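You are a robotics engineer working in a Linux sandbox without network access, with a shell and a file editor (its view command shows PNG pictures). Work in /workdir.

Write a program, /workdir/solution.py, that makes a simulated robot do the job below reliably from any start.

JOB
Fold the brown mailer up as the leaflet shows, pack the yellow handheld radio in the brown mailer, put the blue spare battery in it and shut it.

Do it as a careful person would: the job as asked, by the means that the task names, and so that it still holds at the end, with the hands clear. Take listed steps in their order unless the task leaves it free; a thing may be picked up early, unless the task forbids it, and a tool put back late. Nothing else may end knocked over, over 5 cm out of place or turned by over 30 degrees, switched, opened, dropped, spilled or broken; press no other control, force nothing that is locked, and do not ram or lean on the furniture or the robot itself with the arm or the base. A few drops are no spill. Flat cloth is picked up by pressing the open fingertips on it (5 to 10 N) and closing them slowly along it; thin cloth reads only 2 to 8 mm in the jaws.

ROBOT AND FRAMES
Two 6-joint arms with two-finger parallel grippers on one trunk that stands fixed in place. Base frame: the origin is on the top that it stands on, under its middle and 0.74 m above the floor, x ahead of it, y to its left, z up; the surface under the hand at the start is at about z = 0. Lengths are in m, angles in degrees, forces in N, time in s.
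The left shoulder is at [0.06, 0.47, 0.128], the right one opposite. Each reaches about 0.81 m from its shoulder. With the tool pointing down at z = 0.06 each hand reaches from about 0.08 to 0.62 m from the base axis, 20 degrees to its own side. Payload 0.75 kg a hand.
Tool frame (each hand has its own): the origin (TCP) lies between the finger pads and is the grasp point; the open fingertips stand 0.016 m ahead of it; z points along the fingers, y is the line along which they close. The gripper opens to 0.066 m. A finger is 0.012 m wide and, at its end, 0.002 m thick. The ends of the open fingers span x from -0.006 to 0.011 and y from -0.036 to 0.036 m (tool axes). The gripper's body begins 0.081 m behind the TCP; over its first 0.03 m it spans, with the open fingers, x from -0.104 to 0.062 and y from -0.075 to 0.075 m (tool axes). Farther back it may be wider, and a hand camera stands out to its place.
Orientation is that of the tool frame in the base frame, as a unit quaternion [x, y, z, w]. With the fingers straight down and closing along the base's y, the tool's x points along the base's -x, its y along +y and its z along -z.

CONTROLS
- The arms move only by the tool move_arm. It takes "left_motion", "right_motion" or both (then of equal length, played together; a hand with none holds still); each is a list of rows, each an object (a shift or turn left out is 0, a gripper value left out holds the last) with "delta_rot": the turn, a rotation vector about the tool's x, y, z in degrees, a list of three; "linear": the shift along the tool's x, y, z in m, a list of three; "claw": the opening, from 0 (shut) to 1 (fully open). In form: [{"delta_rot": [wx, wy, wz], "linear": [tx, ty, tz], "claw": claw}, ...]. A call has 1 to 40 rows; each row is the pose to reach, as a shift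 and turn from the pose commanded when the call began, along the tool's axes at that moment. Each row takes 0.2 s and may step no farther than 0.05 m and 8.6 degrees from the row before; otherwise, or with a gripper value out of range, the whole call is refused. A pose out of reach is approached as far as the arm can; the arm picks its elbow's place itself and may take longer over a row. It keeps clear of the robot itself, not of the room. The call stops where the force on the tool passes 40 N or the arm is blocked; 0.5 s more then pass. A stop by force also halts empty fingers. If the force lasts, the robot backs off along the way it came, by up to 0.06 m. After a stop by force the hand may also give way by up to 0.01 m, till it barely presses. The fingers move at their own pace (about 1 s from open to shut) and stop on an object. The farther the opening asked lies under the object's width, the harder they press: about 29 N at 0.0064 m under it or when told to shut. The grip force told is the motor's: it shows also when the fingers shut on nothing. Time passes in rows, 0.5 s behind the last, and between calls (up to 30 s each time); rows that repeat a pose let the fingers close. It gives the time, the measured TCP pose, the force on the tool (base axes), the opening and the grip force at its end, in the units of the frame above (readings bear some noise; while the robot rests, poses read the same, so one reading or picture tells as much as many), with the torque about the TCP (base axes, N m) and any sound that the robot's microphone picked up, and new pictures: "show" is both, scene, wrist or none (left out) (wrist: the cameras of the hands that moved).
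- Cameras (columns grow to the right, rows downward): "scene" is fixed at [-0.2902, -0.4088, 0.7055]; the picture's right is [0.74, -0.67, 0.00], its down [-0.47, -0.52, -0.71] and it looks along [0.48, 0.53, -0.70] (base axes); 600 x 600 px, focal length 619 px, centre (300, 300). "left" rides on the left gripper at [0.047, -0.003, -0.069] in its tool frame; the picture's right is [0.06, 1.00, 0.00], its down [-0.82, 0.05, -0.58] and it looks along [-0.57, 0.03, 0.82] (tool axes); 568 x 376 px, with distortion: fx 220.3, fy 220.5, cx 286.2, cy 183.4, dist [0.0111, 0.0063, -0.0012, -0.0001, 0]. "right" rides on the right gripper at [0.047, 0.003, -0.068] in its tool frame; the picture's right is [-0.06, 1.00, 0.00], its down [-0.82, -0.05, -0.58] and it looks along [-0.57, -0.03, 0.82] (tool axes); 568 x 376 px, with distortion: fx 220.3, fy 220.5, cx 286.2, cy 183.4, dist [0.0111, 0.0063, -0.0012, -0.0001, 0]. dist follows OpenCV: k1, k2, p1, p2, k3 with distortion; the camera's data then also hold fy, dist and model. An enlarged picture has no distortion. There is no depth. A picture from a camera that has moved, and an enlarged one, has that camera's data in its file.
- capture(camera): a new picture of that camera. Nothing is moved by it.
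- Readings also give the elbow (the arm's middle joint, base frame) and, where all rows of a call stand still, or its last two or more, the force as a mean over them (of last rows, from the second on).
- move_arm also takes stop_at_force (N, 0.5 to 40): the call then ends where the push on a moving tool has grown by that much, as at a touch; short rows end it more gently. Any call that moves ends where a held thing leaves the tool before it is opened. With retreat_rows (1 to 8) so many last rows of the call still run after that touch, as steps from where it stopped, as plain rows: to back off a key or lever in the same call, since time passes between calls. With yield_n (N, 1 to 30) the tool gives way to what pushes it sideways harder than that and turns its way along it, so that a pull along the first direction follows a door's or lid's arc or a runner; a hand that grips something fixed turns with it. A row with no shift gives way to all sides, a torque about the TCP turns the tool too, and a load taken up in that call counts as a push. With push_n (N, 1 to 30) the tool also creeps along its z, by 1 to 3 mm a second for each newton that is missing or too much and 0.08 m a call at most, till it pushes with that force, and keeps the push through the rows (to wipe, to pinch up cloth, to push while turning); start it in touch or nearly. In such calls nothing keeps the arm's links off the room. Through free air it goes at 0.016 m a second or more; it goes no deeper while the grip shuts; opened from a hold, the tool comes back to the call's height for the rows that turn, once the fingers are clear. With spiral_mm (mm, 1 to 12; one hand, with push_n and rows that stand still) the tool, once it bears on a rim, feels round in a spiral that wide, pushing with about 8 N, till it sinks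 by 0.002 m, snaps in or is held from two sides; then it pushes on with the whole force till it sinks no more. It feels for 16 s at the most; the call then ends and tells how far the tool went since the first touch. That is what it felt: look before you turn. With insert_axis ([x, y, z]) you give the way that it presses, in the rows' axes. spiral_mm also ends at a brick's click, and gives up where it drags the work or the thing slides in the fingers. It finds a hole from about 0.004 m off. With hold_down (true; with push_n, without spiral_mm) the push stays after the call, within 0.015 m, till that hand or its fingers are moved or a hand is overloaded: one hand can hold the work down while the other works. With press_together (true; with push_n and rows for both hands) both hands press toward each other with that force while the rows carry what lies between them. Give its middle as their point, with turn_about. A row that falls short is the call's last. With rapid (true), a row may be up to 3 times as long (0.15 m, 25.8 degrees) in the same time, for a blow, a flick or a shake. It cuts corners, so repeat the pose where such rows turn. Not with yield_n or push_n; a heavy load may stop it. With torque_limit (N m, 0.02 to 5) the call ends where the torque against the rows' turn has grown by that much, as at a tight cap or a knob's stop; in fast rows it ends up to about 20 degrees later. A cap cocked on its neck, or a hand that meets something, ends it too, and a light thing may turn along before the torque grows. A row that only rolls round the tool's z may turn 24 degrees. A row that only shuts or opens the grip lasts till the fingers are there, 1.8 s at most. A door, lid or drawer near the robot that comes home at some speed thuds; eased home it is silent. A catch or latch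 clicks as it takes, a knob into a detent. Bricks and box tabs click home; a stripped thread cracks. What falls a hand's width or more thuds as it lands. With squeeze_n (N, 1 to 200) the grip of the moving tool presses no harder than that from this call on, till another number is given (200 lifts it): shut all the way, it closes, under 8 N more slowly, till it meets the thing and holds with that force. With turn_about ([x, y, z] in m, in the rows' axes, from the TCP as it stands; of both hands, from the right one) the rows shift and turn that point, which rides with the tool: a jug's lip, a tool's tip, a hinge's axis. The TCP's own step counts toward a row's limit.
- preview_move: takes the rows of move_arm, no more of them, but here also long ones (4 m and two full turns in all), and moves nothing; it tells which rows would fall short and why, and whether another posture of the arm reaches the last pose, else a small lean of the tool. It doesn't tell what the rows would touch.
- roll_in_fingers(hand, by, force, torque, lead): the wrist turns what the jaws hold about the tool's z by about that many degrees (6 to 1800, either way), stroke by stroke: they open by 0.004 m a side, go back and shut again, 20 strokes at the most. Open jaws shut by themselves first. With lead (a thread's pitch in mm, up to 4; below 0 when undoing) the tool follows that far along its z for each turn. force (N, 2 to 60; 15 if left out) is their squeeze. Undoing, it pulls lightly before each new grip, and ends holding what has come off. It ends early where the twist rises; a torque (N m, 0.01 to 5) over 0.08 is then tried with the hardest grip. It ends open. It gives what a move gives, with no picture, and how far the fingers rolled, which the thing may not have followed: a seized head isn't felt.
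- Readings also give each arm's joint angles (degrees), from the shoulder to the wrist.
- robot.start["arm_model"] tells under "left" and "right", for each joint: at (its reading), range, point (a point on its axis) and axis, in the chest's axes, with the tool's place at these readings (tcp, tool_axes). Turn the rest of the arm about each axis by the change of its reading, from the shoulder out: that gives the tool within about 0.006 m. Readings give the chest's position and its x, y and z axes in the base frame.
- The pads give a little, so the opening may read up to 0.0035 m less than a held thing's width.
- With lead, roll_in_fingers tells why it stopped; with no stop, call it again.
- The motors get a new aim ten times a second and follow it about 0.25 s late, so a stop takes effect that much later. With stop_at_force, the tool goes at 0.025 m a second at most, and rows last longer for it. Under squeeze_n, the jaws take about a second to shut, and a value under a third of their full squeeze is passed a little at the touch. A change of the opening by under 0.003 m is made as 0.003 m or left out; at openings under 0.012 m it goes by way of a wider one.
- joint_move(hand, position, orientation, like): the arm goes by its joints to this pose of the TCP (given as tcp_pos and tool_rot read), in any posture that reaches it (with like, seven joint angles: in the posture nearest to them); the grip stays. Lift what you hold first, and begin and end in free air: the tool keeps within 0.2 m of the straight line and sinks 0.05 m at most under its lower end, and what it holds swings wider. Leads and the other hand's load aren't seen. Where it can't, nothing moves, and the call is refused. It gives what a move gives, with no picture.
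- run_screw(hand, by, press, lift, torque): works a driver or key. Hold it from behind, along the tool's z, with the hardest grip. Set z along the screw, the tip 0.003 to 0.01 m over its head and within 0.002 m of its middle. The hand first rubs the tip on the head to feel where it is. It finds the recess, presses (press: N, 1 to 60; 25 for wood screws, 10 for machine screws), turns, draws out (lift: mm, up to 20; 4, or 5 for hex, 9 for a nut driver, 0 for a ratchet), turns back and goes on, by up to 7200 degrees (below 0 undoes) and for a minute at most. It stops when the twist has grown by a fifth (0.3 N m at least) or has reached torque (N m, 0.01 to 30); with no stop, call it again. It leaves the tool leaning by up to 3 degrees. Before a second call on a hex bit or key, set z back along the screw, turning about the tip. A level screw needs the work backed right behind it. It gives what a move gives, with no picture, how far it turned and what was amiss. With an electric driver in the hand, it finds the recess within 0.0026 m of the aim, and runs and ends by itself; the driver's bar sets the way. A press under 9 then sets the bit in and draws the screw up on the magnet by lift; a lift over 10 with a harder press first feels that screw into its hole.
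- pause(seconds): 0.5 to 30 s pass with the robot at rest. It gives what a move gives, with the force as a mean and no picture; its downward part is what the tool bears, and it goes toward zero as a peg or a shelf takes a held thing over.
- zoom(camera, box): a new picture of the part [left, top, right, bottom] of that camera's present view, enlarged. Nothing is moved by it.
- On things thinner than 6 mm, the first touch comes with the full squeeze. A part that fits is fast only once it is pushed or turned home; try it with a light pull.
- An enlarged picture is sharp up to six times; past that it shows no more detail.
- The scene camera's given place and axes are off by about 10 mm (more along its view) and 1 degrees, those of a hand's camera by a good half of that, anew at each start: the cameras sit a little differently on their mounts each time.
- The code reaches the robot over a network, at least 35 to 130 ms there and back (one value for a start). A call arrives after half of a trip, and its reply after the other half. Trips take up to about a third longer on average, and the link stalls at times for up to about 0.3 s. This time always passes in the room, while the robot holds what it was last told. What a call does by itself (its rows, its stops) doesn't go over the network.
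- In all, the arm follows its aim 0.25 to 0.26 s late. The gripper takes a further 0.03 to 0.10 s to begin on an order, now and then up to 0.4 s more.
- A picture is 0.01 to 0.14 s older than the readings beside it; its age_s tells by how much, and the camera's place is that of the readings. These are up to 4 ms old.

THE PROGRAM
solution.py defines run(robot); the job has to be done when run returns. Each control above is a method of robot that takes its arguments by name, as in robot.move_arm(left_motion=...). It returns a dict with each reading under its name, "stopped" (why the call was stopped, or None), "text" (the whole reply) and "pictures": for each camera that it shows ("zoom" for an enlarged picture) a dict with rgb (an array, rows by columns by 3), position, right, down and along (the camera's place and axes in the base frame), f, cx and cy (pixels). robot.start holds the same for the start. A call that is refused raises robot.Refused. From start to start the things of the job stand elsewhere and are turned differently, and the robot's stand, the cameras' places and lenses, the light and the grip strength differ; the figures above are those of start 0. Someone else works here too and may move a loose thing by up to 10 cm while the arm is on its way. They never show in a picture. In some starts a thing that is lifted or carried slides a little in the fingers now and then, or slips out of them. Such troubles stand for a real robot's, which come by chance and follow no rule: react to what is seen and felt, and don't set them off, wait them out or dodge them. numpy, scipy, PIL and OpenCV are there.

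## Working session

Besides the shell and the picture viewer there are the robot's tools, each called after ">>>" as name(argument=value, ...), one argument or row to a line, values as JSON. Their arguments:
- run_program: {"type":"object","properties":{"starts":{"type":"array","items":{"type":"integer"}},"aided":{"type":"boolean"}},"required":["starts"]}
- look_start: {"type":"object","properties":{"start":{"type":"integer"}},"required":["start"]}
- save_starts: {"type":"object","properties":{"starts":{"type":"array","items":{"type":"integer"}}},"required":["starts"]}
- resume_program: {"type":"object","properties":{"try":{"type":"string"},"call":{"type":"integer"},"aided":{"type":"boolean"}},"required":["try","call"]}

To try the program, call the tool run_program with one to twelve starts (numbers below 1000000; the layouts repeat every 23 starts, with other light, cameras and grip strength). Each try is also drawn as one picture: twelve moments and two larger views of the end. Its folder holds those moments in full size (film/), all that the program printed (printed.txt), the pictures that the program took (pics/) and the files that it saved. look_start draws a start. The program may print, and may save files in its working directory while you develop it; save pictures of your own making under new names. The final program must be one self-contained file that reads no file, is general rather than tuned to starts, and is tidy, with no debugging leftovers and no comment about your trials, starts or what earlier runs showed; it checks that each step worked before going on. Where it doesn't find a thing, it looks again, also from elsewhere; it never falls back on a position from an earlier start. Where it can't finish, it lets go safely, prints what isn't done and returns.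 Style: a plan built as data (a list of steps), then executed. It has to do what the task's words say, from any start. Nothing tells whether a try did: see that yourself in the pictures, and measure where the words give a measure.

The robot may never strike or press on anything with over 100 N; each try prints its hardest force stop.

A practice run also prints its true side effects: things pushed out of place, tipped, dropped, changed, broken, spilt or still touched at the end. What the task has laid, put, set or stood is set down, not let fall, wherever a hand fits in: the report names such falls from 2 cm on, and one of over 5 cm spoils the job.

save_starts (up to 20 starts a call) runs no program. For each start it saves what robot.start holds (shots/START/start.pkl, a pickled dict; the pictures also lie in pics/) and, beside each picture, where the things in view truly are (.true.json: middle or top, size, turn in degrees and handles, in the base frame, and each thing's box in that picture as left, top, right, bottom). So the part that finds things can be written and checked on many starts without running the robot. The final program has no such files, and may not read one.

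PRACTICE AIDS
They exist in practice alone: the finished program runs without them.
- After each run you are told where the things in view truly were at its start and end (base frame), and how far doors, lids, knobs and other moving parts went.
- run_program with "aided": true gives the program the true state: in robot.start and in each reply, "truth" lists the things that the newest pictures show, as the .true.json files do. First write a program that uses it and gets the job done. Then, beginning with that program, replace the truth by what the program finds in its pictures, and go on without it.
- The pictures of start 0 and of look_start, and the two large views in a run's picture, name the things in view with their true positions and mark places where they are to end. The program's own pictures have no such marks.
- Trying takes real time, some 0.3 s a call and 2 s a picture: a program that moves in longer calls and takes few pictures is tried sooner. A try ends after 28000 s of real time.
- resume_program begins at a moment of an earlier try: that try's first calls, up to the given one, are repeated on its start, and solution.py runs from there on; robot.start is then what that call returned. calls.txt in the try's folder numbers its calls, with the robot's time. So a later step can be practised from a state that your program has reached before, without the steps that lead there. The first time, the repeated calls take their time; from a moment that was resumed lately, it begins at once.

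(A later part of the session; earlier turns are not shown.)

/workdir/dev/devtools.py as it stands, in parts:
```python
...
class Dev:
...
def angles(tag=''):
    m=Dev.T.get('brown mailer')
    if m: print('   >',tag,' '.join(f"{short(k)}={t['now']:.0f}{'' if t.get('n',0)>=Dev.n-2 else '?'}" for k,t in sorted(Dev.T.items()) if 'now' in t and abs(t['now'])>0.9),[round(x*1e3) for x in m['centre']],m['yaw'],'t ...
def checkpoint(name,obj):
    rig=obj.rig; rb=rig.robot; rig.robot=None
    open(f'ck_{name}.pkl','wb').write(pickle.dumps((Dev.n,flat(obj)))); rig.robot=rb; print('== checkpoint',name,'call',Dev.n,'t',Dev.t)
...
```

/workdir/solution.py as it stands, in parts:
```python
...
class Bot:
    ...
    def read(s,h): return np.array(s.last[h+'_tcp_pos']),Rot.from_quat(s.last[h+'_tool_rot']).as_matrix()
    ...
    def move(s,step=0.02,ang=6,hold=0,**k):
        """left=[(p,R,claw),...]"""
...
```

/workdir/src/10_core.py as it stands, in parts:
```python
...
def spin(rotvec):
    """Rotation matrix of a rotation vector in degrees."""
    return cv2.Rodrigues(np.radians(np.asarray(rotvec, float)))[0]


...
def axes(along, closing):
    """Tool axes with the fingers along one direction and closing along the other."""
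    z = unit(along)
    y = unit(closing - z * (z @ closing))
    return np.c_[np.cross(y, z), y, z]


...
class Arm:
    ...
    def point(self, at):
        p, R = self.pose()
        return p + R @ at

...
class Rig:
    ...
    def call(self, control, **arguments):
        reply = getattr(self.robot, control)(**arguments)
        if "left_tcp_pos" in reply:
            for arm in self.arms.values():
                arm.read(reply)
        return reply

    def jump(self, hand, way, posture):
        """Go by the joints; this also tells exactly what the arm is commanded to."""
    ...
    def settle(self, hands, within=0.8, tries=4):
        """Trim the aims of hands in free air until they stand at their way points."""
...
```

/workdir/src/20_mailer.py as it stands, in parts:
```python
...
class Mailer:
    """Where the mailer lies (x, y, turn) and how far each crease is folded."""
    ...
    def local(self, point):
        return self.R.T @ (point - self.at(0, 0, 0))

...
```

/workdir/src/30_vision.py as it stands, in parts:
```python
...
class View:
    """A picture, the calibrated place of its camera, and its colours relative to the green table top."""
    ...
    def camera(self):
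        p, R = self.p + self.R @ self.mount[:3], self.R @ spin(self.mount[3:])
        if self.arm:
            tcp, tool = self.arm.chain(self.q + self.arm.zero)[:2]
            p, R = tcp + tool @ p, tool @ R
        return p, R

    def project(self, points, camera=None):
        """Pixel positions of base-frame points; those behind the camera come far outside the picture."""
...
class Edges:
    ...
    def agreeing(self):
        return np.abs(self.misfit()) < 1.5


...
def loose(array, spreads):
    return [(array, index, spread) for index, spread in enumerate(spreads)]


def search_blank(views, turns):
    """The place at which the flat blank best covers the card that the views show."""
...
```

```bash
cd /workdir; cat > src/40_cell.py <<'E'


# ---------------------------------------------------------------- the work cell

class Cell:
    """The rig, what is known of the mailer, and the ways of looking at it."""

    ZERO_SPREAD = (1.5, 0.6, 0.6, 3.5, 2.0, 4.0)
    MOUNT_SPREAD = (6, 6, 8, 0.5, 0.5, 0.5)

    def __init__(self, robot):
        self.rig = Rig(robot)
        self.arms = self.rig.arms
        self.mailer = Mailer()
        self.scene_mount = np.zeros(6)

    def view(self, camera, box=None):
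        if box is None:
            picture = self.rig.call("capture", camera=camera)["pictures"][camera]
        else:
            picture = self.rig.call("zoom", camera=camera, box=[int(x) for x in box])["pictures"]["zoom"]
        return View(picture, self.arms.get(camera), self.scene_mount)

    def aside(self, hand):
        return Way(vec(270, 380 * SIDE[hand], 220), axes(-EZ, EY))

    def gaze(self, hand, target, distance, lean, pitch, yaw):
        """A way point from which the hand's camera sees the target above the fingers."""
        R = spin(yaw * EZ) @ spin(-SIDE[hand] * lean * EX) @ spin(pitch * EY) @ axes(-EZ, EY)
        return Way(target - R @ (vec(47, 0, -69) + distance * vec(-sin(20), 0, cos(20))), R, claw=1)

    def calibrate(self):
        """Find the blank, then both arms' joint zeros and the cameras' mounts from views of it."""
        rig, mailer = self.rig, self.mailer
        for hand, arm in self.arms.items():
            rig.jump(hand, self.aside(hand), arm.q)
        scene = self.view("scene")
        mailer.place[:] = search_blank([scene], range(-180, 180, 4))
        scene_unknowns = loose(self.scene_mount, (7, 7, 12, 0.7, 0.7, 0.7))
        fit([scene], mailer, loose(mailer.place, (30, 30, 5)) + scene_unknowns, (10, 8, 5, 3))
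        place, everything, all_views = mailer.place.copy(), [], []
        for hand, arm in self.arms.items():
            unknowns = loose(arm.zero, self.ZERO_SPREAD) + loose(arm.mount, self.MOUNT_SPREAD)
            views = []
            for dx, dy, distance, lean, pitch, yaw in ((0, 0, 330, 20, 10, 0), (0, 30, 260, 10, -15, -50),
                                                       (30, 30, 250, 35, 15, 45), (-40, 110, 190, 0, -10, 30),
                                                       (40, 100, 190, 30, 20, -30), (-40, 60, 190, 30, -20, 0)):
                target = vec(place[0] + 70 + dx, place[1] + SIDE[hand] * dy, 0)
                rig.move({hand: [self.gaze(hand, target, distance, lean, pitch, SIDE[hand] * yaw)]}, speed=150, rest=2)
                views.append(self.view(hand))
                if len(views) == 1:
                    mailer.place[:] = search_blank(views, place[2] + np.arange(-12, 13, 3))
                fit(views, mailer, loose(mailer.place, (12, 12, 1.5)) + unknowns,
                    (30, 30, 20, 12, 8, 4) if len(views) < 4 else (15, 8, 4), np.r_[place, np.zeros(12)])
            rig.move({hand: [self.aside(hand)]}, speed=150)
            everything += unknowns
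            all_views += views
            place = mailer.place.copy() if hand == "left" else place
        edges, spread = fit(all_views + [scene], mailer, loose(mailer.place, (20, 20, 3)) + everything + scene_unknowns,
                            (25, 15, 8, 5, 3, 3), np.r_[place, np.zeros(30)])
        print("calib", mailer.place, [(int(e.agreeing().sum()), e.expected) for e in edges], spread)
        for arm in self.arms.values():
            print(arm.zero, arm.mount)

    def tip(self, spot, along, closing, claw=None, finger=0, force=(0, 0, 0)):
        """A way point in the mailer's frame for the tip of one finger (-1, 1) or the middle between both (0)."""
        R = self.mailer.R @ axes(along, np.asarray(closing, float))
        at = vec(0, finger * (OPENING / 2 * (claw or 0) + 1), TIP)
        return Way(self.mailer.at(*spot) - R @ at, R, claw, self.mailer.R @ np.asarray(force, float), at)
E
cat >> dev/devtools.py <<'E'
def say(c,tag,hs=HANDS):
    o=f"{tag}"
    for h in hs:
        a=c.arms[h]; p=a.point(a.goal.at)
        o+=f" | {h[0]} tip{c.mailer.local(p)} err{c.mailer.R.T@(p-a.goal.p-a.goal.R@a.goal.at)} F{c.mailer.R.T@a.force} w{a.width:.1f}"
    print(o)
def zoom(c,X,half):
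    v=Dev.scene=Dev.scene or c.view('scene'); px=v.project(X); p,R=v.camera(); h=min(299,half*v.lens['f']/((X-p)@R[:,2]))
    px=np.clip(px,h,600-h); return c.view('scene',[px[0]-h,px[1]-h,px[0]+h,px[1]+h])
def truth_place(c):
    loc={'lid':(171.3,0),'tuck flap':(252.5,0),'back wall':(86.5,0)}
    m=Dev.T['brown mailer']; return vec(m['centre'][0]*1e3,m['centre'][1]*1e3,m['yaw']+90)
E
cat > dev/build.py <<'E'
#!/usr/bin/env python3
"""build.py exp.py [checkpoint.pkl] : development solution"""
import sys,glob,base64,zlib,pickle
src=''.join(open(f).read() for f in sorted(glob.glob('/workdir/src/[0-8]*.py')))
src+=open('/workdir/dev/devtools.py').read()
if len(sys.argv)>2:
    raw=open(sys.argv[2],'rb').read(); print('resume: try',sys.argv[2].split('/')[-2],'call',pickle.loads(raw)[0])
    src+='\nSTATE=%r\n'%base64.b64encode(zlib.compress(raw)).decode()
else: src+='\nSTATE=None\n'
src+=open(sys.argv[1]).read()
compile(src,'solution.py','exec')
open('/workdir/solution.py','w').write(src)
E
chmod +x dev/build.py
cat > dev/e4.py <<'E'
def run(robot):
    c=Cell(robot); c.calibrate(); angles(); checkpoint('cal',c)
    rig=c.rig
    L=lambda z,f=0:c.tip((0,20,z),(0,-.2,-1),EY,0,force=(0,0,-f))
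    Rr=lambda v,z,f=(0,0,0):c.tip((0,v,z),(0,.3,-1),EY,1,finger=-1,force=f)
    rig.move({'left':[L(80),L(12)],'right':[Rr(-232,80),Rr(-232,12)]}); say(c,'near'); rig.settle(HANDS); say(c,'settled')
    rig.move({'left':[L(3),L(3,20)],'right':[Rr(-229,0),Rr(-229,0,(0,0,-2))]},speed=25,rest=1); say(c,'down')
    rig.move({'right':[Rr(-226,0),Rr(-226,0,(0,7,0))]},speed=25,rest=1); say(c,'edge'); c.view('right'); angles()
    for a in (8,16,30):
        v=-162.5-63.4*cos(a); z=63.4*sin(a)
        rig.move({'right':[Rr(v,z,(0,7*cos(a),-7*sin(a)*0.3))]},speed=25,rest=1); say(c,f'a{a}'); c.view('right'); angles()
E
dev/build.py dev/e4.py
```

```text
(no output)
```

>>> run_program(
  starts=[14],
  aided=true,
)

```text
start 14: the program crashed; ended at 7 s after 6 calls; force stops 0; side effects: none; picture: runs/010_start14/film.png
truly, at the start (base frame, m): brown mailer middle [0.156, 0.147, 0.002], turned -92.0 degrees; yellow handheld radio middle [0.136, -0.223, 0.021], turned -86.0 degrees; brown mailer inside top [0.16, 0.147, 0.003], turned -92.0 degrees; blue spare battery middle [0.035, -0.221, 0.019], turned -93.0 degrees; brown mailer lid middle [0.327, 0.141, 0.002], turned to -0.0 degrees (shut 90.0, open 0.0); brown mailer back wall middle [0.242, 0.144, 0.002], turned to -0.0 degrees (shut 90.0, open 0.0); brown mailer left lid wing middle [0.331, 0.244, 0.002], turned to 0.0 degrees (shut 90.0, open 0.0); brown mailer left back ear middle [0.245, 0.255, 0.002], turned to 0.0 degrees (shut 90.0, open 0.0); brown mailer tuck flap middle [0.408, 0.138, 0.002], turned to -0.0 degrees (shut 90.0, open 0.0); brown mailer right lid wing middle [0.323, 0.037, 0.002], turned to 0.0 degrees (shut 90.0, open 0.0); brown mailer right back ear middle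 [0.237, 0.033, 0.002], turned to 0.0 degrees (shut 90.0, open 0.0); brown mailer left outer wall middle [0.161, 0.271, 0.002], turned to -0.0 degrees (shut 90.0, open 0.0); brown mailer left wall top middle [0.162, 0.307, 0.002], turned to 0.0 degrees (shut 90.0, open 0.0); brown mailer right inner wall middle [0.148, -0.047, 0.002], turned to 0.0 degrees (shut 90.0, open 0.0); mailer leaflet middle [0.565, -0.026, 0.133], turned -82.0 degrees; brown mailer right outer wall middle [0.151, 0.024, 0.002], turned to -0.0 degrees (shut 90.0, open 0.0)
truly, at the end (base frame, m): brown mailer middle [0.156, 0.147, 0.002], turned -92.0 degrees; yellow handheld radio middle [0.136, -0.223, 0.021], turned -86.0 degrees; brown mailer inside top [0.16, 0.147, 0.003], turned -92.0 degrees; blue spare battery middle [0.035, -0.221, 0.019], turned -93.0 degrees; brown mailer left back ear middle [0.245, 0.255, 0.002], turned to 0.0 degrees (shut 90.0, open 0.0); brown mailer left outer wall middle [0.161, 0.271, 0.002], turned to -0.0 degrees (shut 90.0, open 0.0); brown mailer left wall top middle [0.162, 0.307, 0.002], turned to 0.0 degrees (shut 90.0, open 0.0); brown mailer back wall middle [0.242, 0.144, 0.002], turned to -0.0 degrees (shut 90.0, open 0.0); brown mailer left inner wall middle [0.163, 0.342, 0.002], turned to 0.0 degrees (shut 90.0, open 0.0); brown mailer left lid wing middle [0.331, 0.244, 0.002], turned to 0.0 degrees (shut 90.0, open 0.0); brown mailer left front ear middle [0.075, 0.262, 0.002], turned to -0.0 degrees (shut 90.0, open 0.0); brown mailer lid middle [0.327, 0.141, 0.002], turned to -0.0 degrees (shut 90.0, open 0.0); brown mailer front wall middle [0.07, 0.151, 0.002], turned to 0.0 degrees (shut 90.0, open 0.0); brown mailer right back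 ear middle [0.237, 0.033, 0.002], turned to 0.0 degrees (shut 90.0, open 0.0); brown mailer right outer wall middle [0.151, 0.024, 0.002], turned to -0.0 degrees (shut 90.0, open 0.0); brown mailer tuck flap middle [0.408, 0.138, 0.002], turned to -0.0 degrees (shut 90.0, open 0.0)
truly, parts that move: brown mailer lid turns from 90 (shut) to 0 (open) degrees: -0 at the start, -0 to -0 on the way, -0 at the end; brown mailer back wall turns from 90 (shut) to 0 (open) degrees: -0 at the start, -0 to -0 on the way, -0 at the end; brown mailer left lid wing turns from 90 (shut) to 0 (open) degrees: 0 at the start, 0 to 0 on the way, 0 at the end; brown mailer left back ear turns from 90 (shut) to 0 (open) degrees: 0 at the start, 0 to 0 on the way, 0 at the end; brown mailer tuck flap turns from 90 (shut) to 0 (open) degrees: -0 at the start, -0 to -0 on the way, -0 at the end; brown mailer right lid wing turns from 90 (shut) to 0 (open) degrees: 0 at the start, 0 to 0 on the way, 0 at the end; brown mailer right back ear turns from 90 (shut) to 0 (open) degrees: 0 at the start, 0 to 0 on the way, 0 at the end; brown mailer left outer wall turns from 90 (shut) to 0 (open) degrees: -0 at the start, -0 to -0 on the way, -0 at the end
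Traceback (most recent call last):
  File "solution.py", line 642, in run
    c=Cell(robot); c.calibrate(); angles(); checkpoint('cal',c)
                   ~~~~~~~~~~~^^
  File "solution.py", line 569, in calibrate
    rig.move({hand: [self.gaze(hand, target, distance, lean, pitch, SIDE[hand] * yaw)]}, speed=150, rest=2)
    ~~~~~~~~^^^^^^^^^^^^^^^^^^^^^^^^^^^^^^^^^^^^^^^^^^^^^^^^^^^^^^^^^^^^^^^^^^^^^^^^^^^^^^^^^^^^^^^^^^^^^^^
  File "solution.py", line 207, in move
    self.play({hand: rows + rows[-1:] * rest for hand, rows in aims.items()}, **options)
    ~~~~~~~~~^^^^^^^^^^^^^^^^^^^^^^^^^^^^^^^^^^^^^^^^^^^^^^^^^^^^^^^^^^^^^^^^^^^^^^^^^^^
  File "solution.py", line 220, in play
    reply = self.call("move_arm", **motions, **options)
  File "solution.py", line 598, in _devcall
    r=_call(self,control,**a); Dev.n+=1; Dev.t=r.get('time_s',getattr(Dev,'t',0))
  File "solution.py", line 178, in call
    reply = getattr(self.robot, control)(**arguments)
Refused: row 1 steps farther than a row can; nothing moved
```

```bash
cd /workdir && ls -la . src dev runs && cat src/10_core.py
```

```text
.:
total 68
drwxr-xr-x  9 agent agent  4096 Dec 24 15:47 .
drwxr-xr-x 22 root  root   4096 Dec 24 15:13 ..
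drwxr-xr-x  2 agent agent  4096 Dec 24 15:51 dev
drwxr-xr-x  2 agent agent  4096 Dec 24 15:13 pics
drwxr-xr-x 12 agent agent  4096 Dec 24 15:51 runs
drwxr-xr-x 28 agent agent  4096 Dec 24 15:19 shots
-rw-r--r--  1 agent agent 32193 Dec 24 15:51 solution.py
drwxr-xr-x  2 agent agent  4096 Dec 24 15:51 src
drwxr-xr-x  3 agent agent  4096 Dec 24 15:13 start0
drwxr-xr-x  2 agent agent  4096 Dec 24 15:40 tmp

dev:
total 92
drwxr-xr-x 2 agent agent 4096 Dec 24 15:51 .
drwxr-xr-x 9 agent agent 4096 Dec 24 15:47 ..
-rw-r--r-- 1 agent agent  929 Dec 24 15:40 a1.py
-rw-r--r-- 1 agent agent 2463 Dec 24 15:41 a2.py
-rw-r--r-- 1 agent agent 1717 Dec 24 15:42 a3.py
-rw-r--r-- 1 agent agent 1545 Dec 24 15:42 a4.py
-rwxr-xr-x 1 agent agent  587 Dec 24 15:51 build.py
-rw-r--r-- 1 agent agent 2766 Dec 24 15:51 devtools.py
-rw-r--r-- 1 agent agent  843 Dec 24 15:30 e1.py
-rw-r--r-- 1 agent agent 1729 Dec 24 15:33 e2.py
-rw-r--r-- 1 agent agent  677 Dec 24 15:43 e3.py
-rw-r--r-- 1 agent agent  775 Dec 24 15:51 e4.py
-rw-r--r-- 1 agent agent 1547 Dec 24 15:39 kin.py
-rw-r--r-- 1 agent agent 4162 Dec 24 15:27 lib0.py
-rwxr-xr-x 1 agent agent   44 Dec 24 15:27 mk.sh
-rw-r--r-- 1 agent agent 1054 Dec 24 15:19 montage.py
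-rw-r--r-- 1 agent agent  705 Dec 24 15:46 plot.py
-rw-r--r-- 1 agent agent 1506 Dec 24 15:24 rect.py
-rw-r--r-- 1 agent agent  742 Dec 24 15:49 t_find.py
-rw-r--r-- 1 agent agent  595 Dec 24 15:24 tile.py
-rw-r--r-- 1 agent agent 5172 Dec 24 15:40 vis0.py

runs:
total 48
drwxr-xr-x 12 agent agent 4096 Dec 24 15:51 .
drwxr-xr-x  9 agent agent 4096 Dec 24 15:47 ..
drwxr-xr-x  3 agent agent 4096 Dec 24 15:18 002_start1
drwxr-xr-x  4 agent agent 4096 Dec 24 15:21 004_start1
drwxr-xr-x  4 agent agent 4096 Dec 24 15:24 005_start7
drwxr-xr-x  4 agent agent 4096 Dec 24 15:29 006_start21
drwxr-xr-x  4 agent agent 4096 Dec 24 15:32 007_start14
drwxr-xr-x  4 agent agent 4096 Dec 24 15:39 008_start10
drwxr-xr-x  4 agent agent 4096 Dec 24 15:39 008_start14
drwxr-xr-x  4 agent agent 4096 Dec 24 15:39 008_start21
drwxr-xr-x  4 agent agent 4096 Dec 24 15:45 009_start21
drwxr-xr-x  4 agent agent 4096 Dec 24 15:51 010_start14

src:
total 44
drwxr-xr-x 2 agent agent  4096 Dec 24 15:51 .
drwxr-xr-x 9 agent agent  4096 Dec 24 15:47 ..
-rw-r--r-- 1 agent agent 10493 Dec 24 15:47 10_core.py
-rw-r--r-- 1 agent agent  5606 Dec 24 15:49 20_mailer.py
-rw-r--r-- 1 agent agent  8657 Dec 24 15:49 30_vision.py
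-rw-r--r-- 1 agent agent  3884 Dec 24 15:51 40_cell.py
import cv2
import numpy as np
from scipy.ndimage import map_coordinates
from scipy.spatial.transform import Rotation

HANDS = ("left", "right")
SIDE = {"left": 1, "right": -1}
OPENING = 66.0
TIP = 16.0
EX, EY, EZ = np.eye(3)


class Failed(Exception):
    """A step did not have its effect."""


# ---------------------------------------------------------------- geometry

def vec(*values):
    return np.array(values, float)


def unit(v):
    v = np.asarray(v, float)
    return v / np.linalg.norm(v)


def sin(degrees):
    return np.sin(np.radians(degrees))


def cos(degrees):
    return np.cos(np.radians(degrees))


def spin(rotvec):
    """Rotation matrix of a rotation vector in degrees."""
    return cv2.Rodrigues(np.radians(np.asarray(rotvec, float)))[0]


def turn_of(matrix):
    """Rotation vector of a rotation matrix, in degrees."""
    return Rotation.from_matrix(matrix).as_rotvec(degrees=True)


def axes(along, closing):
    """Tool axes with the fingers along one direction and closing along the other."""
    z = unit(along)
    y = unit(closing - z * (z @ closing))
    return np.c_[np.cross(y, z), y, z]


# ---------------------------------------------------------------- arms

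class Arm:
    """Kinematics of one arm, its calibration and a model of its soft joints."""

    JOINTS = [0, 1, 3, 4, 5, 6]
    FRICTION = vec(0.20, 0.42, 0.42, 0.14, 0.06, 0.20)   # degrees of dead band, each way
    SOFTNESS = vec(0.85, 0.275, 0.27, 1.0, 0.34, 5.6)    # degrees per N m
    SAG = vec(0.0, 0.145, 0.16, 1.0, 0.3, 1.0)           # degrees per N m of own weight
    MASSES = (0.8, 0.32, 0.41, 0.12, 0.7)

    def __init__(self, name, start):
        model = start["arm_model"][name]
        chest = np.array(start["chest position"])
        pick = lambda key: np.array(model[key], float)[self.JOINTS]
        self.name = name
        self.home, self.limits = pick("at"), pick("range")
        self.points = 1e3 * (pick("point") + chest)
        self.hinges = np.array([unit(a) for a in pick("axis")])
        self.tcp = 1e3 * (np.array(model["tcp"]) + chest)
        self.frame = Rotation.from_matrix(np.array(model["tool_axes"]).T).as_matrix()
        self.zero = np.zeros(6)         # true joint angles minus read ones
        self.mount = np.zeros(6)        # shift and turn of the camera on its mount
        self.lean = np.zeros(6)         # side of the dead band that each joint was last sent to
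        self.trim = np.zeros(6)         # correction learnt while settling
        self.q = self.home.copy()
        self.read(start)
        self.aim = self.q - self.sag(self.q)
        self.goal = Way(*self.pose(), claw=self.width / OPENING)
        self.goal_q = self.q.copy()

    def chain(self, q):
        """TCP, tool axes, joint points and joint axes at these joint angles."""
        turn, shift, points, hinges = np.eye(3), np.zeros(3), [], []
        for point, hinge, angle in zip(self.points, self.hinges, q - self.home):
            points.append(turn @ point + shift)
            hinges.append(turn @ hinge)
            step = spin(hinge * angle)
            shift = shift + turn @ (point - step @ point)
            turn = turn @ step
        return turn @ self.tcp + shift, turn @ self.frame, np.array(points), np.array(hinges)

    def solve(self, p, R, q):
        """Joint angles for a pose, searched from q, and how far they miss it."""
        q = q.copy()
        for _ in range(40):
            p0, R0, points, hinges = self.chain(q)
            error = np.r_[p - p0, 3 * turn_of(R @ R0.T)]
            if np.abs(error).max() < 0.01:
                break
            J = np.vstack([np.radians(np.cross(hinges, p0 - points)).T, 3 * hinges.T])
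            step = np.linalg.solve(J.T @ J + 1e-3 * np.eye(6), J.T @ error)
            q = np.clip(q + step * min(1, 20 / np.abs(step).max()), *self.limits.T)
        return q, np.linalg.norm(error)

    def sag(self, q):
        p, R, points, hinges = self.chain(q)
        centres = [0.3 * points[1] + 0.7 * points[2], *(points[2:5] + points[3:6]) / 2, p - R @ vec(10, 0, 115)]
        torque = np.zeros(6)
        for joint, (mass, centre) in enumerate(zip(self.MASSES, centres), 2):
            torque[:joint] -= 9.81e-3 * mass * np.cross(hinges[:joint], centre - points[:joint])[:, 2]
        return self.SAG * torque

    def give(self, q, force, at):
        """How much farther the joints must be aimed to press with this force at a point of the tool."""
        p, R, points, hinges = self.chain(q)
        return self.SOFTNESS * 1e-3 * (np.cross(hinges, p + R @ at - points) @ force)

    def read(self, reply):
        get = lambda key: np.array(reply[f"{self.name}_{key}"], float)
        p, R = 1e3 * get("tcp_pos"), Rotation.from_quat(get("tool_rot")).as_matrix()
        self.q = self.solve(p, R, get("joint angles")[self.JOINTS])[0]
        self.width = 1e3 * float(get("gripper_width"))
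        self.force = get("mean force" if f"{self.name}_mean force" in reply else "contact_force")

    def pose(self):
        return self.chain(self.q + self.zero)[:2]

    def point(self, at):
        p, R = self.pose()
        return p + R @ at

    def aim_for(self, way):
        """Joint aims that bring the true tool to this way point."""
        q, miss = self.solve(way.p, way.R, self.goal_q + self.zero)
        if miss > 2:
            raise Failed(f"the {self.name} hand cannot reach {way.p.round()}")
        q -= self.zero
        self.lean = np.clip(self.lean + (q - self.goal_q) / 0.15, -1, 1)
        self.goal, self.goal_q = way, q
        return q - self.sag(q) + self.FRICTION * self.lean + self.give(q, way.force, way.at) + self.trim


class Way:
    """A way point: true TCP, tool axes, opening, and the force to exert at a point of the tool."""

    def __init__(self, p, R, claw=None, force=(0, 0, 0), at=(0, 0, TIP)):
        self.p, self.R, self.claw = np.array(p, float), R, claw
        self.force, self.at = np.array(force, float), np.array(at, float)

    def but(self, shift=(0, 0, 0), claw=None, force=None):
        return Way(self.p + shift, self.R, self.claw if claw is None else claw,
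                   self.force if force is None else force, self.at)

    def towards(self, other, share):
        mix = lambda a, b: a + (b - a) * share
        R = self.R @ spin(share * turn_of(self.R.T @ other.R))
        at = mix(self.at, other.at)
        p = mix(self.p + self.R @ self.at, other.p + other.R @ other.at) - R @ at
        return Way(p, R, mix(self.claw, other.claw), mix(self.force, other.force), at)

    def rows_to(self, other, step):
        turn = np.linalg.norm(turn_of(self.R.T @ other.R))
        return max(np.linalg.norm(other.p - self.p) / step, turn / min(7, 0.6 * step),
                   abs(other.claw - self.claw) * 33 / step, np.linalg.norm(other.force - self.force) / (1 + step), 1)


class Rig:
    """The robot, moved in true coordinates (mm)."""

    def __init__(self, robot):
        self.robot = robot
        self.arms = {hand: Arm(hand, robot.start) for hand in HANDS}

    def call(self, control, **arguments):
        reply = getattr(self.robot, control)(**arguments)
        if "left_tcp_pos" in reply:
            for arm in self.arms.values():
                arm.read(reply)
        return reply

    def jump(self, hand, way, posture):
        """Go by the joints; this also tells exactly what the arm is commanded to."""
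        arm = self.arms[hand]
        way = way.but(claw=arm.goal.claw)
        arm.goal_q, arm.trim = np.array(posture, float), np.zeros(6)
        arm.aim = arm.aim_for(way)
        p, R = arm.chain(arm.aim)[:2]
        self.call("joint_move", hand=hand, position=(p / 1e3).tolist(), like=np.insert(arm.aim, 2, 0).tolist(),
                  orientation=Rotation.from_matrix(R).as_quat().tolist())

    def move(self, paths, speed=100, rest=0, **options):
        """Follow lists of way points, one list for each hand that moves, side by side. Speed is in mm/s."""
        aims = {hand: [] for hand in paths}
        for index in range(max(map(len, paths.values()))):
            legs = {}
            for hand, path in paths.items():
                begin, end = self.arms[hand].goal, path[min(index, len(path) - 1)]
                legs[hand] = begin, end.but(claw=begin.claw if end.claw is None else None)
            count = int(np.ceil(max(a.rows_to(b, 0.2 * speed) for a, b in legs.values()) - 1e-6))
            for hand, (begin, end) in legs.items():
                for row in range(1, count + 1):
                    way = begin.towards(end, row / count)
                    aims[hand].append((self.arms[hand].aim_for(way), way.claw))
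        self.play({hand: rows + rows[-1:] * rest for hand, rows in aims.items()}, **options)

    def play(self, aims, **options):
        for first in range(0, len(next(iter(aims.values()))), 40):
            motions = {}
            for hand, rows in aims.items():
                arm = self.arms[hand]
                p0, R0 = arm.chain(arm.aim)[:2]
                motions[hand + "_motion"] = motion = []
                for arm.aim, claw in rows[first:first + 40]:
                    p, R = arm.chain(arm.aim)[:2]
                    motion.append({"linear": (R0.T @ (p - p0) / 1e3).tolist(),
                                   "delta_rot": turn_of(R0.T @ R).tolist(), "claw": float(np.clip(claw, 0, 1))})
            reply = self.call("move_arm", **motions, **options)
            if reply["stopped"]:
                for hand in aims:
                    arm = self.arms[hand]
                    arm.aim, arm.goal_q = arm.q.copy(), arm.q.copy()
                    arm.goal = Way(*arm.pose(), claw=arm.goal.claw)
                raise Failed(f"a move was stopped: {reply['stopped']}")

    def settle(self, hands, within=0.8, tries=4):
        """Trim the aims of hands in free air until they stand at their way points."""
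        for _ in range(tries):
            aims = {}
            for hand in hands:
                arm = self.arms[hand]
                if np.linalg.norm(arm.point(arm.goal.at) - arm.goal.p - arm.goal.R @ arm.goal.at) < within:
                    continue
                error = arm.goal_q - arm.q
                lean = np.clip(arm.lean + error / 0.15, -1, 1)
                step = 0.8 * error + arm.FRICTION * (lean - arm.lean)
                arm.lean, arm.trim = lean, arm.trim + 0.8 * error
                aims[hand] = [(arm.aim + step, arm.goal.claw)] * 2
            if aims:
                self.play(aims)
```

```bash
cd /workdir && cat src/20_mailer.py src/30_vision.py
```

```text
# ---------------------------------------------------------------- the mailer
# Its own frame: u from the front wall to the lid, v to the left, z up from the table (mm).

CARD = 3.0
HALF_U, HALF_V, WALL = 54.0, 90.9, 65.0
EAR_V, WING_V, LID, SPINE, INNER = 87.4, 79.6, 104.5, 6.6, 62.4
SLOTS = [[(a, s * 81.7), (b, s * 81.7), (b, s * 86.2), (a, s * 86.2)]
         for s in (1, -1) for a, b in ((16.8, 39.6), (-39.6, -16.8))]


def die_cut():
    """Each panel of the flat blank: parent, a point of its crease, the way it lies from there, outline."""
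    across = lambda half: half + [(u, -v) for u, v in half[::-1]]
    along = lambda half: half + [(-u, v) for u, v in half[::-1]]
    panels = {
        "floor": (None, None, None, across([(-54, 90.9), (54, 90.9)])),
        "front": ("floor", (-54, 0), (-1, 0), across([(-54, 87.4), (-118.8, 87.4), (-118.8, 11), (-113.3, 9.6),
                                                      (-109.3, 5.6), (-107.8, 0.1)])),
        "back": ("floor", (54, 0), (1, 0), across([(54, 87.4), (119, 87.4)])),
        "lid": ("back", (119, 0), (1, 0), across([(119, 79.6), (223.5, 79.6)])),
        "tuck": ("lid", (223.5, 0), (1, 0), across([(223.5, 75.4), (261.5, 75.4), (269.2, 73.9), (275.6, 69.5),
                                                    (280, 63.1), (281.5, 55.4)])),
    }
    ear = [(57, 87.4), (57, 133), (60.9, 137), (100.9, 137), (114.9, 112.3), (116.7, 87.4)]
    for hand, s in SIDE.items():
        for name, parent, v, outline in (
                ("front ear", "front", 87.4, [(-u, v) for u, v in ear]),
                ("back ear", "back", 87.4, ear),
                ("wing", "lid", 79.6, [(121.8, 79.6), (123, 89.4), (126.2, 98), (133.1, 108.4), (141.3, 116.8),
                                       (152.7, 126.3), (165.4, 135.4), (196.9, 135.4), (216.8, 79.6)]),
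                ("outer", "floor", 90.9, along([(54, 90.9), (55.2, 96.7), (55.2, 155.9)])),
                ("spine", f"{hand} outer", 155.9, along([(51.2, 155.9), (51, 162.5)])),
                ("inner", f"{hand} spine", 162.5, along([(51, 162.5), (48.4, 224.9), (38.6, 224.9), (36.8, 228),
                                                         (19.5, 228), (18, 224.9)]))):
            panels[f"{hand} {name}"] = (parent, (0, s * v), (0, s), [(u, s * v) for u, v in outline])
    return panels


PANELS = die_cut()
NAMES = list(PANELS)


def inside(points, outline):
    """Which of these plane points lie within a polygon."""
    a = np.asarray(outline, float)
    b = np.roll(a, -1, 0)
    x, y = points[:, :1], points[:, 1:2]
    crossing = a[:, 0] + (y - a[:, 1]) * (b[:, 0] - a[:, 0]) / (b[:, 1] - a[:, 1] + 1e-12)
    return (((a[:, 1] > y) != (b[:, 1] > y)) & (x < crossing)).sum(1) % 2 == 1


def edge_samples(step=3.5):
    """Points along the panels' edges, with their outward directions and their panels."""
    points, normals, owners = [], [], []
    for index, outline, sense in [(i, p[3], 1) for i, p in enumerate(PANELS.values())] + [(0, s, -1) for s in SLOTS]:
        corners = np.array(outline, float)
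        sense *= np.sign(cv2.contourArea(corners.astype(np.float32), True))
        for a, b in zip(corners, np.roll(corners, -1, 0)):
            length = np.linalg.norm(b - a)
            count = int(length / step) if length > 5 else 0
            for k in range(count):
                points.append(a + (b - a) * (k + 0.5) / count)
                normals.append(sense * vec(b[1] - a[1], a[0] - b[0]) / length)
                owners.append(index)
    flat = lambda rows, z: np.c_[rows, np.full(len(rows), z)]
    return flat(points, CARD / 2), flat(normals, 0), np.array(owners)


EDGE_POINTS, EDGE_NORMALS, EDGE_OWNERS = edge_samples()


class Mailer:
    """Where the mailer lies (x, y, turn) and how far each crease is folded."""

    def __init__(self):
        self.place = np.zeros(3)
        self.folds = np.zeros(len(NAMES))

    def __getitem__(self, name):
        return self.folds[NAMES.index(name)]

    def __setitem__(self, name, angle):
        self.folds[NAMES.index(name)] = angle

    @property
    def R(self):
        return spin(self.place[2] * EZ)

    def at(self, u, v, z):
        return vec(*self.place[:2], 0) + self.R @ vec(u, v, z)

    def local(self, point):
        return self.R.T @ (point - self.at(0, 0, 0))

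    def frames(self):
        """For each panel the turn and the shift that take it from the flat blank to where it is."""
        turns, shifts = [self.R], [self.at(0, 0, 0)]
        for (parent, point, way, _), angle in zip(list(PANELS.values())[1:], self.folds[1:]):
            fold, pivot = spin(angle * vec(way[1], -way[0], 0)), vec(*point, CARD / 2)
            index = NAMES.index(parent)
            shifts.append(shifts[index] + turns[index] @ (pivot - fold @ pivot))
            turns.append(turns[index] @ fold)
        return np.array(turns), np.array(shifts)

    def range_along(self, eye, rays):
        """At which multiple of each ray from the eye the card is first met."""
        nearest = np.full(len(rays), np.inf)
        for name, turn, shift in zip(NAMES, *self.frames()):
            origin, way = turn.T @ (eye - shift), rays @ turn
            share = (np.copysign(CARD / 2, origin[2] - CARD / 2) + CARD / 2 - origin[2]) / (way[:, 2] + 1e-12)
            spots = origin[:2] + share[:, None] * way[:, :2]
            hit = (share > 0) & inside(spots, PANELS[name][3])
            for slot in SLOTS if name == "floor" else ():
                hit &= ~inside(spots, slot)
            nearest = np.where(hit, np.minimum(nearest, share), nearest)
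        return nearest


# ---------------------------------------------------------------- pictures

class View:
    """A picture, the calibrated place of its camera, and its colours relative to the green table top."""

    def __init__(self, picture, arm=None, mount=None):
        self.rgb = np.asarray(picture["rgb"])
        self.lens = {key: picture[key] for key in ("f", "fy", "cx", "cy", "dist") if key in picture}
        self.arm, self.mount = arm, arm.mount if arm else mount
        self.p = 1e3 * np.array(picture["position"], float)
        self.R = Rotation.from_matrix(np.c_[picture["right"], picture["down"], picture["along"]]).as_matrix()
        if arm:
            self.q = arm.q.copy()
            p, R = arm.chain(self.q)[:2]
            self.p, self.R = R.T @ (self.p - p), R.T @ self.R
        smooth = cv2.GaussianBlur(self.rgb.astype(np.float32), (0, 0), 0.7) + 3
        self.light = smooth.mean(2)
        red, green = np.log(smooth[..., 0] / smooth[..., 1]), np.log(smooth[..., 1] / smooth[..., 2])
        top = (red < -0.06) & (green > 0) & (green - red > 0.2) & (self.light > 35)
        cast = (np.median(red[top]), np.median(green[top])) if top.sum() > 1000 else (-0.18, 0.15)
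        self.red, self.green = red - cast[0], green - cast[1]
        self.table = (self.red < 0.1) & (np.abs(self.green) < 0.13) & (self.light > 22)
        self.card = (self.red > 0.25) & (self.red < 0.6) & (self.green > 0.04) & (self.green < 0.42) & (self.light > 25)
        self.brown = smooth[..., 0] * np.exp(-cast[0] - 0.18) - 0.5 * (smooth[..., 1] + smooth[..., 2])

    def camera(self):
        p, R = self.p + self.R @ self.mount[:3], self.R @ spin(self.mount[3:])
        if self.arm:
            tcp, tool = self.arm.chain(self.q + self.arm.zero)[:2]
            p, R = tcp + tool @ p, tool @ R
        return p, R

    def project(self, points, camera=None):
        """Pixel positions of base-frame points; those behind the camera come far outside the picture."""
        p, R = camera or self.camera()
        local = (points - p) @ R
        depth = np.maximum(local[..., 2], 1.0)
        x, y = local[..., 0] / depth, local[..., 1] / depth
        k1, k2, p1, p2, k3 = self.lens.get("dist", np.zeros(5))
        r2 = np.minimum(x * x + y * y, 4)
        gain = 1 + r2 * (k1 + r2 * (k2 + r2 * k3))
        x, y = x * gain + 2 * p1 * x * y + p2 * (r2 + 2 * x * x), y * gain + p1 * (r2 + 2 * y * y) + 2 * p2 * x * y
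        pixels = np.stack([self.lens["cx"] + self.lens["f"] * x,
                           self.lens["cy"] + self.lens.get("fy", self.lens["f"]) * y], -1)
        return np.where(local[..., 2:] > 20, pixels, -1e4)

    def holds(self, pixels, margin=0):
        height, width = self.light.shape
        return (pixels > margin).all(-1) & (pixels[..., 0] < width - margin) & (pixels[..., 1] < height - margin)

    @staticmethod
    def sample(image, pixels):
        return map_coordinates(image.astype(np.float32), [pixels[..., 1] - 0.5, pixels[..., 0] - 0.5], order=1)


class Edges:
    """The mailer's edges that a view should show against the table, and where it does show them."""

    def __init__(self, view, mailer, reach):
        self.view, self.mailer = view, mailer
        camera = view.camera()
        turns, shifts = (part[EDGE_OWNERS] for part in mailer.frames())
        placed = lambda flat: np.einsum("nij,nj->ni", turns, flat) + shifts
        rays = camera[0] - placed(EDGE_POINTS)
        facing = np.einsum("ni,ni->n", turns[:, :, 2], rays) / np.linalg.norm(rays, axis=1)
        flat = EDGE_POINTS + np.sign(facing)[:, None] * EZ * CARD / 2
        pixels = view.project(placed(flat), camera)
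        outward = view.project(placed(flat + EDGE_NORMALS), camera) - pixels
        normals = view.project(placed(flat + np.cross(EDGE_NORMALS, EZ)), camera) - pixels
        normals = normals[:, ::-1] * (1, -1) / (np.linalg.norm(normals, axis=1, keepdims=True) + 1e-9)
        scale = (normals * outward).sum(1)
        normals *= np.sign(scale)[:, None]
        keep = np.flatnonzero(view.holds(pixels, 5) & (np.abs(facing) > 0.15))
        meets = lambda mm: mailer.range_along(camera[0], placed(flat + mm * EDGE_NORMALS)[keep] - camera[0])
        keep = keep[(meets(-0.5) > 0.99) & np.isinf(meets(3.5))]
        narrow = np.isfinite(meets(9))
        if reach > 8:
            keep, narrow = keep[~narrow], narrow[~narrow]
        self.expected = len(keep)
        shift, found = self.search(pixels[keep], normals[keep], reach, narrow)
        keep = keep[found]
        self.flat, self.owners, self.normals = flat[keep], EDGE_OWNERS[keep], normals[keep]
        self.seen = pixels[keep] + shift[found, None] * self.normals

    def search(self, pixels, normals, reach, narrow):
        """Along each normal, the nearest good step from card to something else."""
        steps = np.arange(-reach - 10, reach + 10.01, 0.5)
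        lines = pixels[:, None] + steps[None, :, None] * normals[:, None]
        total = lambda image: np.pad(np.cumsum(self.view.sample(image, lines), 1), ((0, 0), (1, 0)))
        card, table, brown = total(self.view.card), total(self.view.table), self.view.sample(self.view.brown, lines)
        k = np.arange(20, len(steps) - 20)
        drop = (brown[:, k - 1] - brown[:, k + 1]) * self.view.holds(lines[:, k], 3)
        on_card = (card[:, k - 2] - card[:, k - 10]) / 8 > 0.7
        on_table = ((table[:, k + 20] - table[:, k + 3]) / 17 > 0.35) | (narrow[:, None] & (drop > 3))
        score = drop * on_card * on_table * (1 - 0.5 * np.abs(steps[k]) / reach)
        rows, best = np.arange(len(pixels)), score.argmax(1)
        found = (score[rows, best] > 1) & (best > 0) & (best < len(k) - 1)
        best = np.clip(best, 1, len(k) - 2)
        a, b, c = drop[rows, best - 1], drop[rows, best], drop[rows, best + 1]
        return steps[k][best] + 0.5 * np.clip(0.5 * (a - c) / (a - 2 * b + c - 1e-6), -1, 1), found

    def misfit(self, frames=None):
        turns, shifts = frames or self.mailer.frames()
        points = np.einsum("nij,nj->ni", turns[self.owners], self.flat) + shifts[self.owners]
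        return ((self.view.project(points) - self.seen) * self.normals).sum(1)

    def agreeing(self):
        return np.abs(self.misfit()) < 1.5


def fit(views, mailer, unknowns, reaches, centres=None):
    """Adjust the unknowns, given as (array, index, spread), till the mailer's edges lie where the views show them."""
    get = lambda: np.array([array[index] for array, index, _ in unknowns])
    spread = np.array([s for _, _, s in unknowns], float)
    centres = get() if centres is None else centres

    def misfit(values):
        for (array, index, _), value in zip(unknowns, values):
            array[index] = value
        frames = mailer.frames()
        return np.concatenate([e.misfit(frames) for e in edges])

    for reach in reaches:
        edges = [Edges(view, mailer, reach) for view in views]
        values = get()
        base = misfit(values)
        J = np.array([(misfit(values + 0.01 * e) - base) / 0.01 for e in np.eye(len(values))]).T
        step = np.zeros(len(values))
        for _ in range(5):
            weight = 1 / (1 + ((base + J @ step) / (0.15 * reach)) ** 2) / (0.4 * reach) ** 2
            information = J.T @ (J * weight[:, None]) + np.diag(spread ** -2)
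            step = -np.linalg.solve(information, J.T @ (weight * base) + (values - centres) / spread ** 2)
        misfit(values + step)
    return edges, np.sqrt(np.diag(np.linalg.inv(information)))


def loose(array, spreads):
    return [(array, index, spread) for index, spread in enumerate(spreads)]


def search_blank(views, turns):
    """The place at which the flat blank best covers the card that the views show."""
    cell, half = 4.0, 85
    grid = np.stack([*np.meshgrid(np.arange(-400, 800, cell), np.arange(-500, 700, cell)), np.full((300, 300), CARD)], -1)
    evidence = np.zeros(grid.shape[:2], np.float32)
    for view in views:
        evidence += view.sample(1.0 * view.card - view.table, view.project(grid))
    best = (-np.inf, None)
    for turn in turns:
        shape = np.zeros((2 * half + 1, 2 * half + 1), np.uint8)
        for panel in PANELS.values():
            corners = np.array(panel[3]) @ spin(turn * EZ)[:2, :2].T / cell + half
            cv2.fillPoly(shape, [np.round(16 * corners).astype(np.int32)], 1, shift=4)
        pattern = 2 * shape.astype(np.float32) - cv2.dilate(shape, np.ones((11, 11), np.uint8))
        _, score, _, (column, row) = cv2.minMaxLoc(cv2.matchTemplate(evidence, pattern, cv2.TM_CCORR))
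        if score > best[0]:
            best = score, vec(*grid[row + half, column + half, :2], turn)
    return best[1]
```

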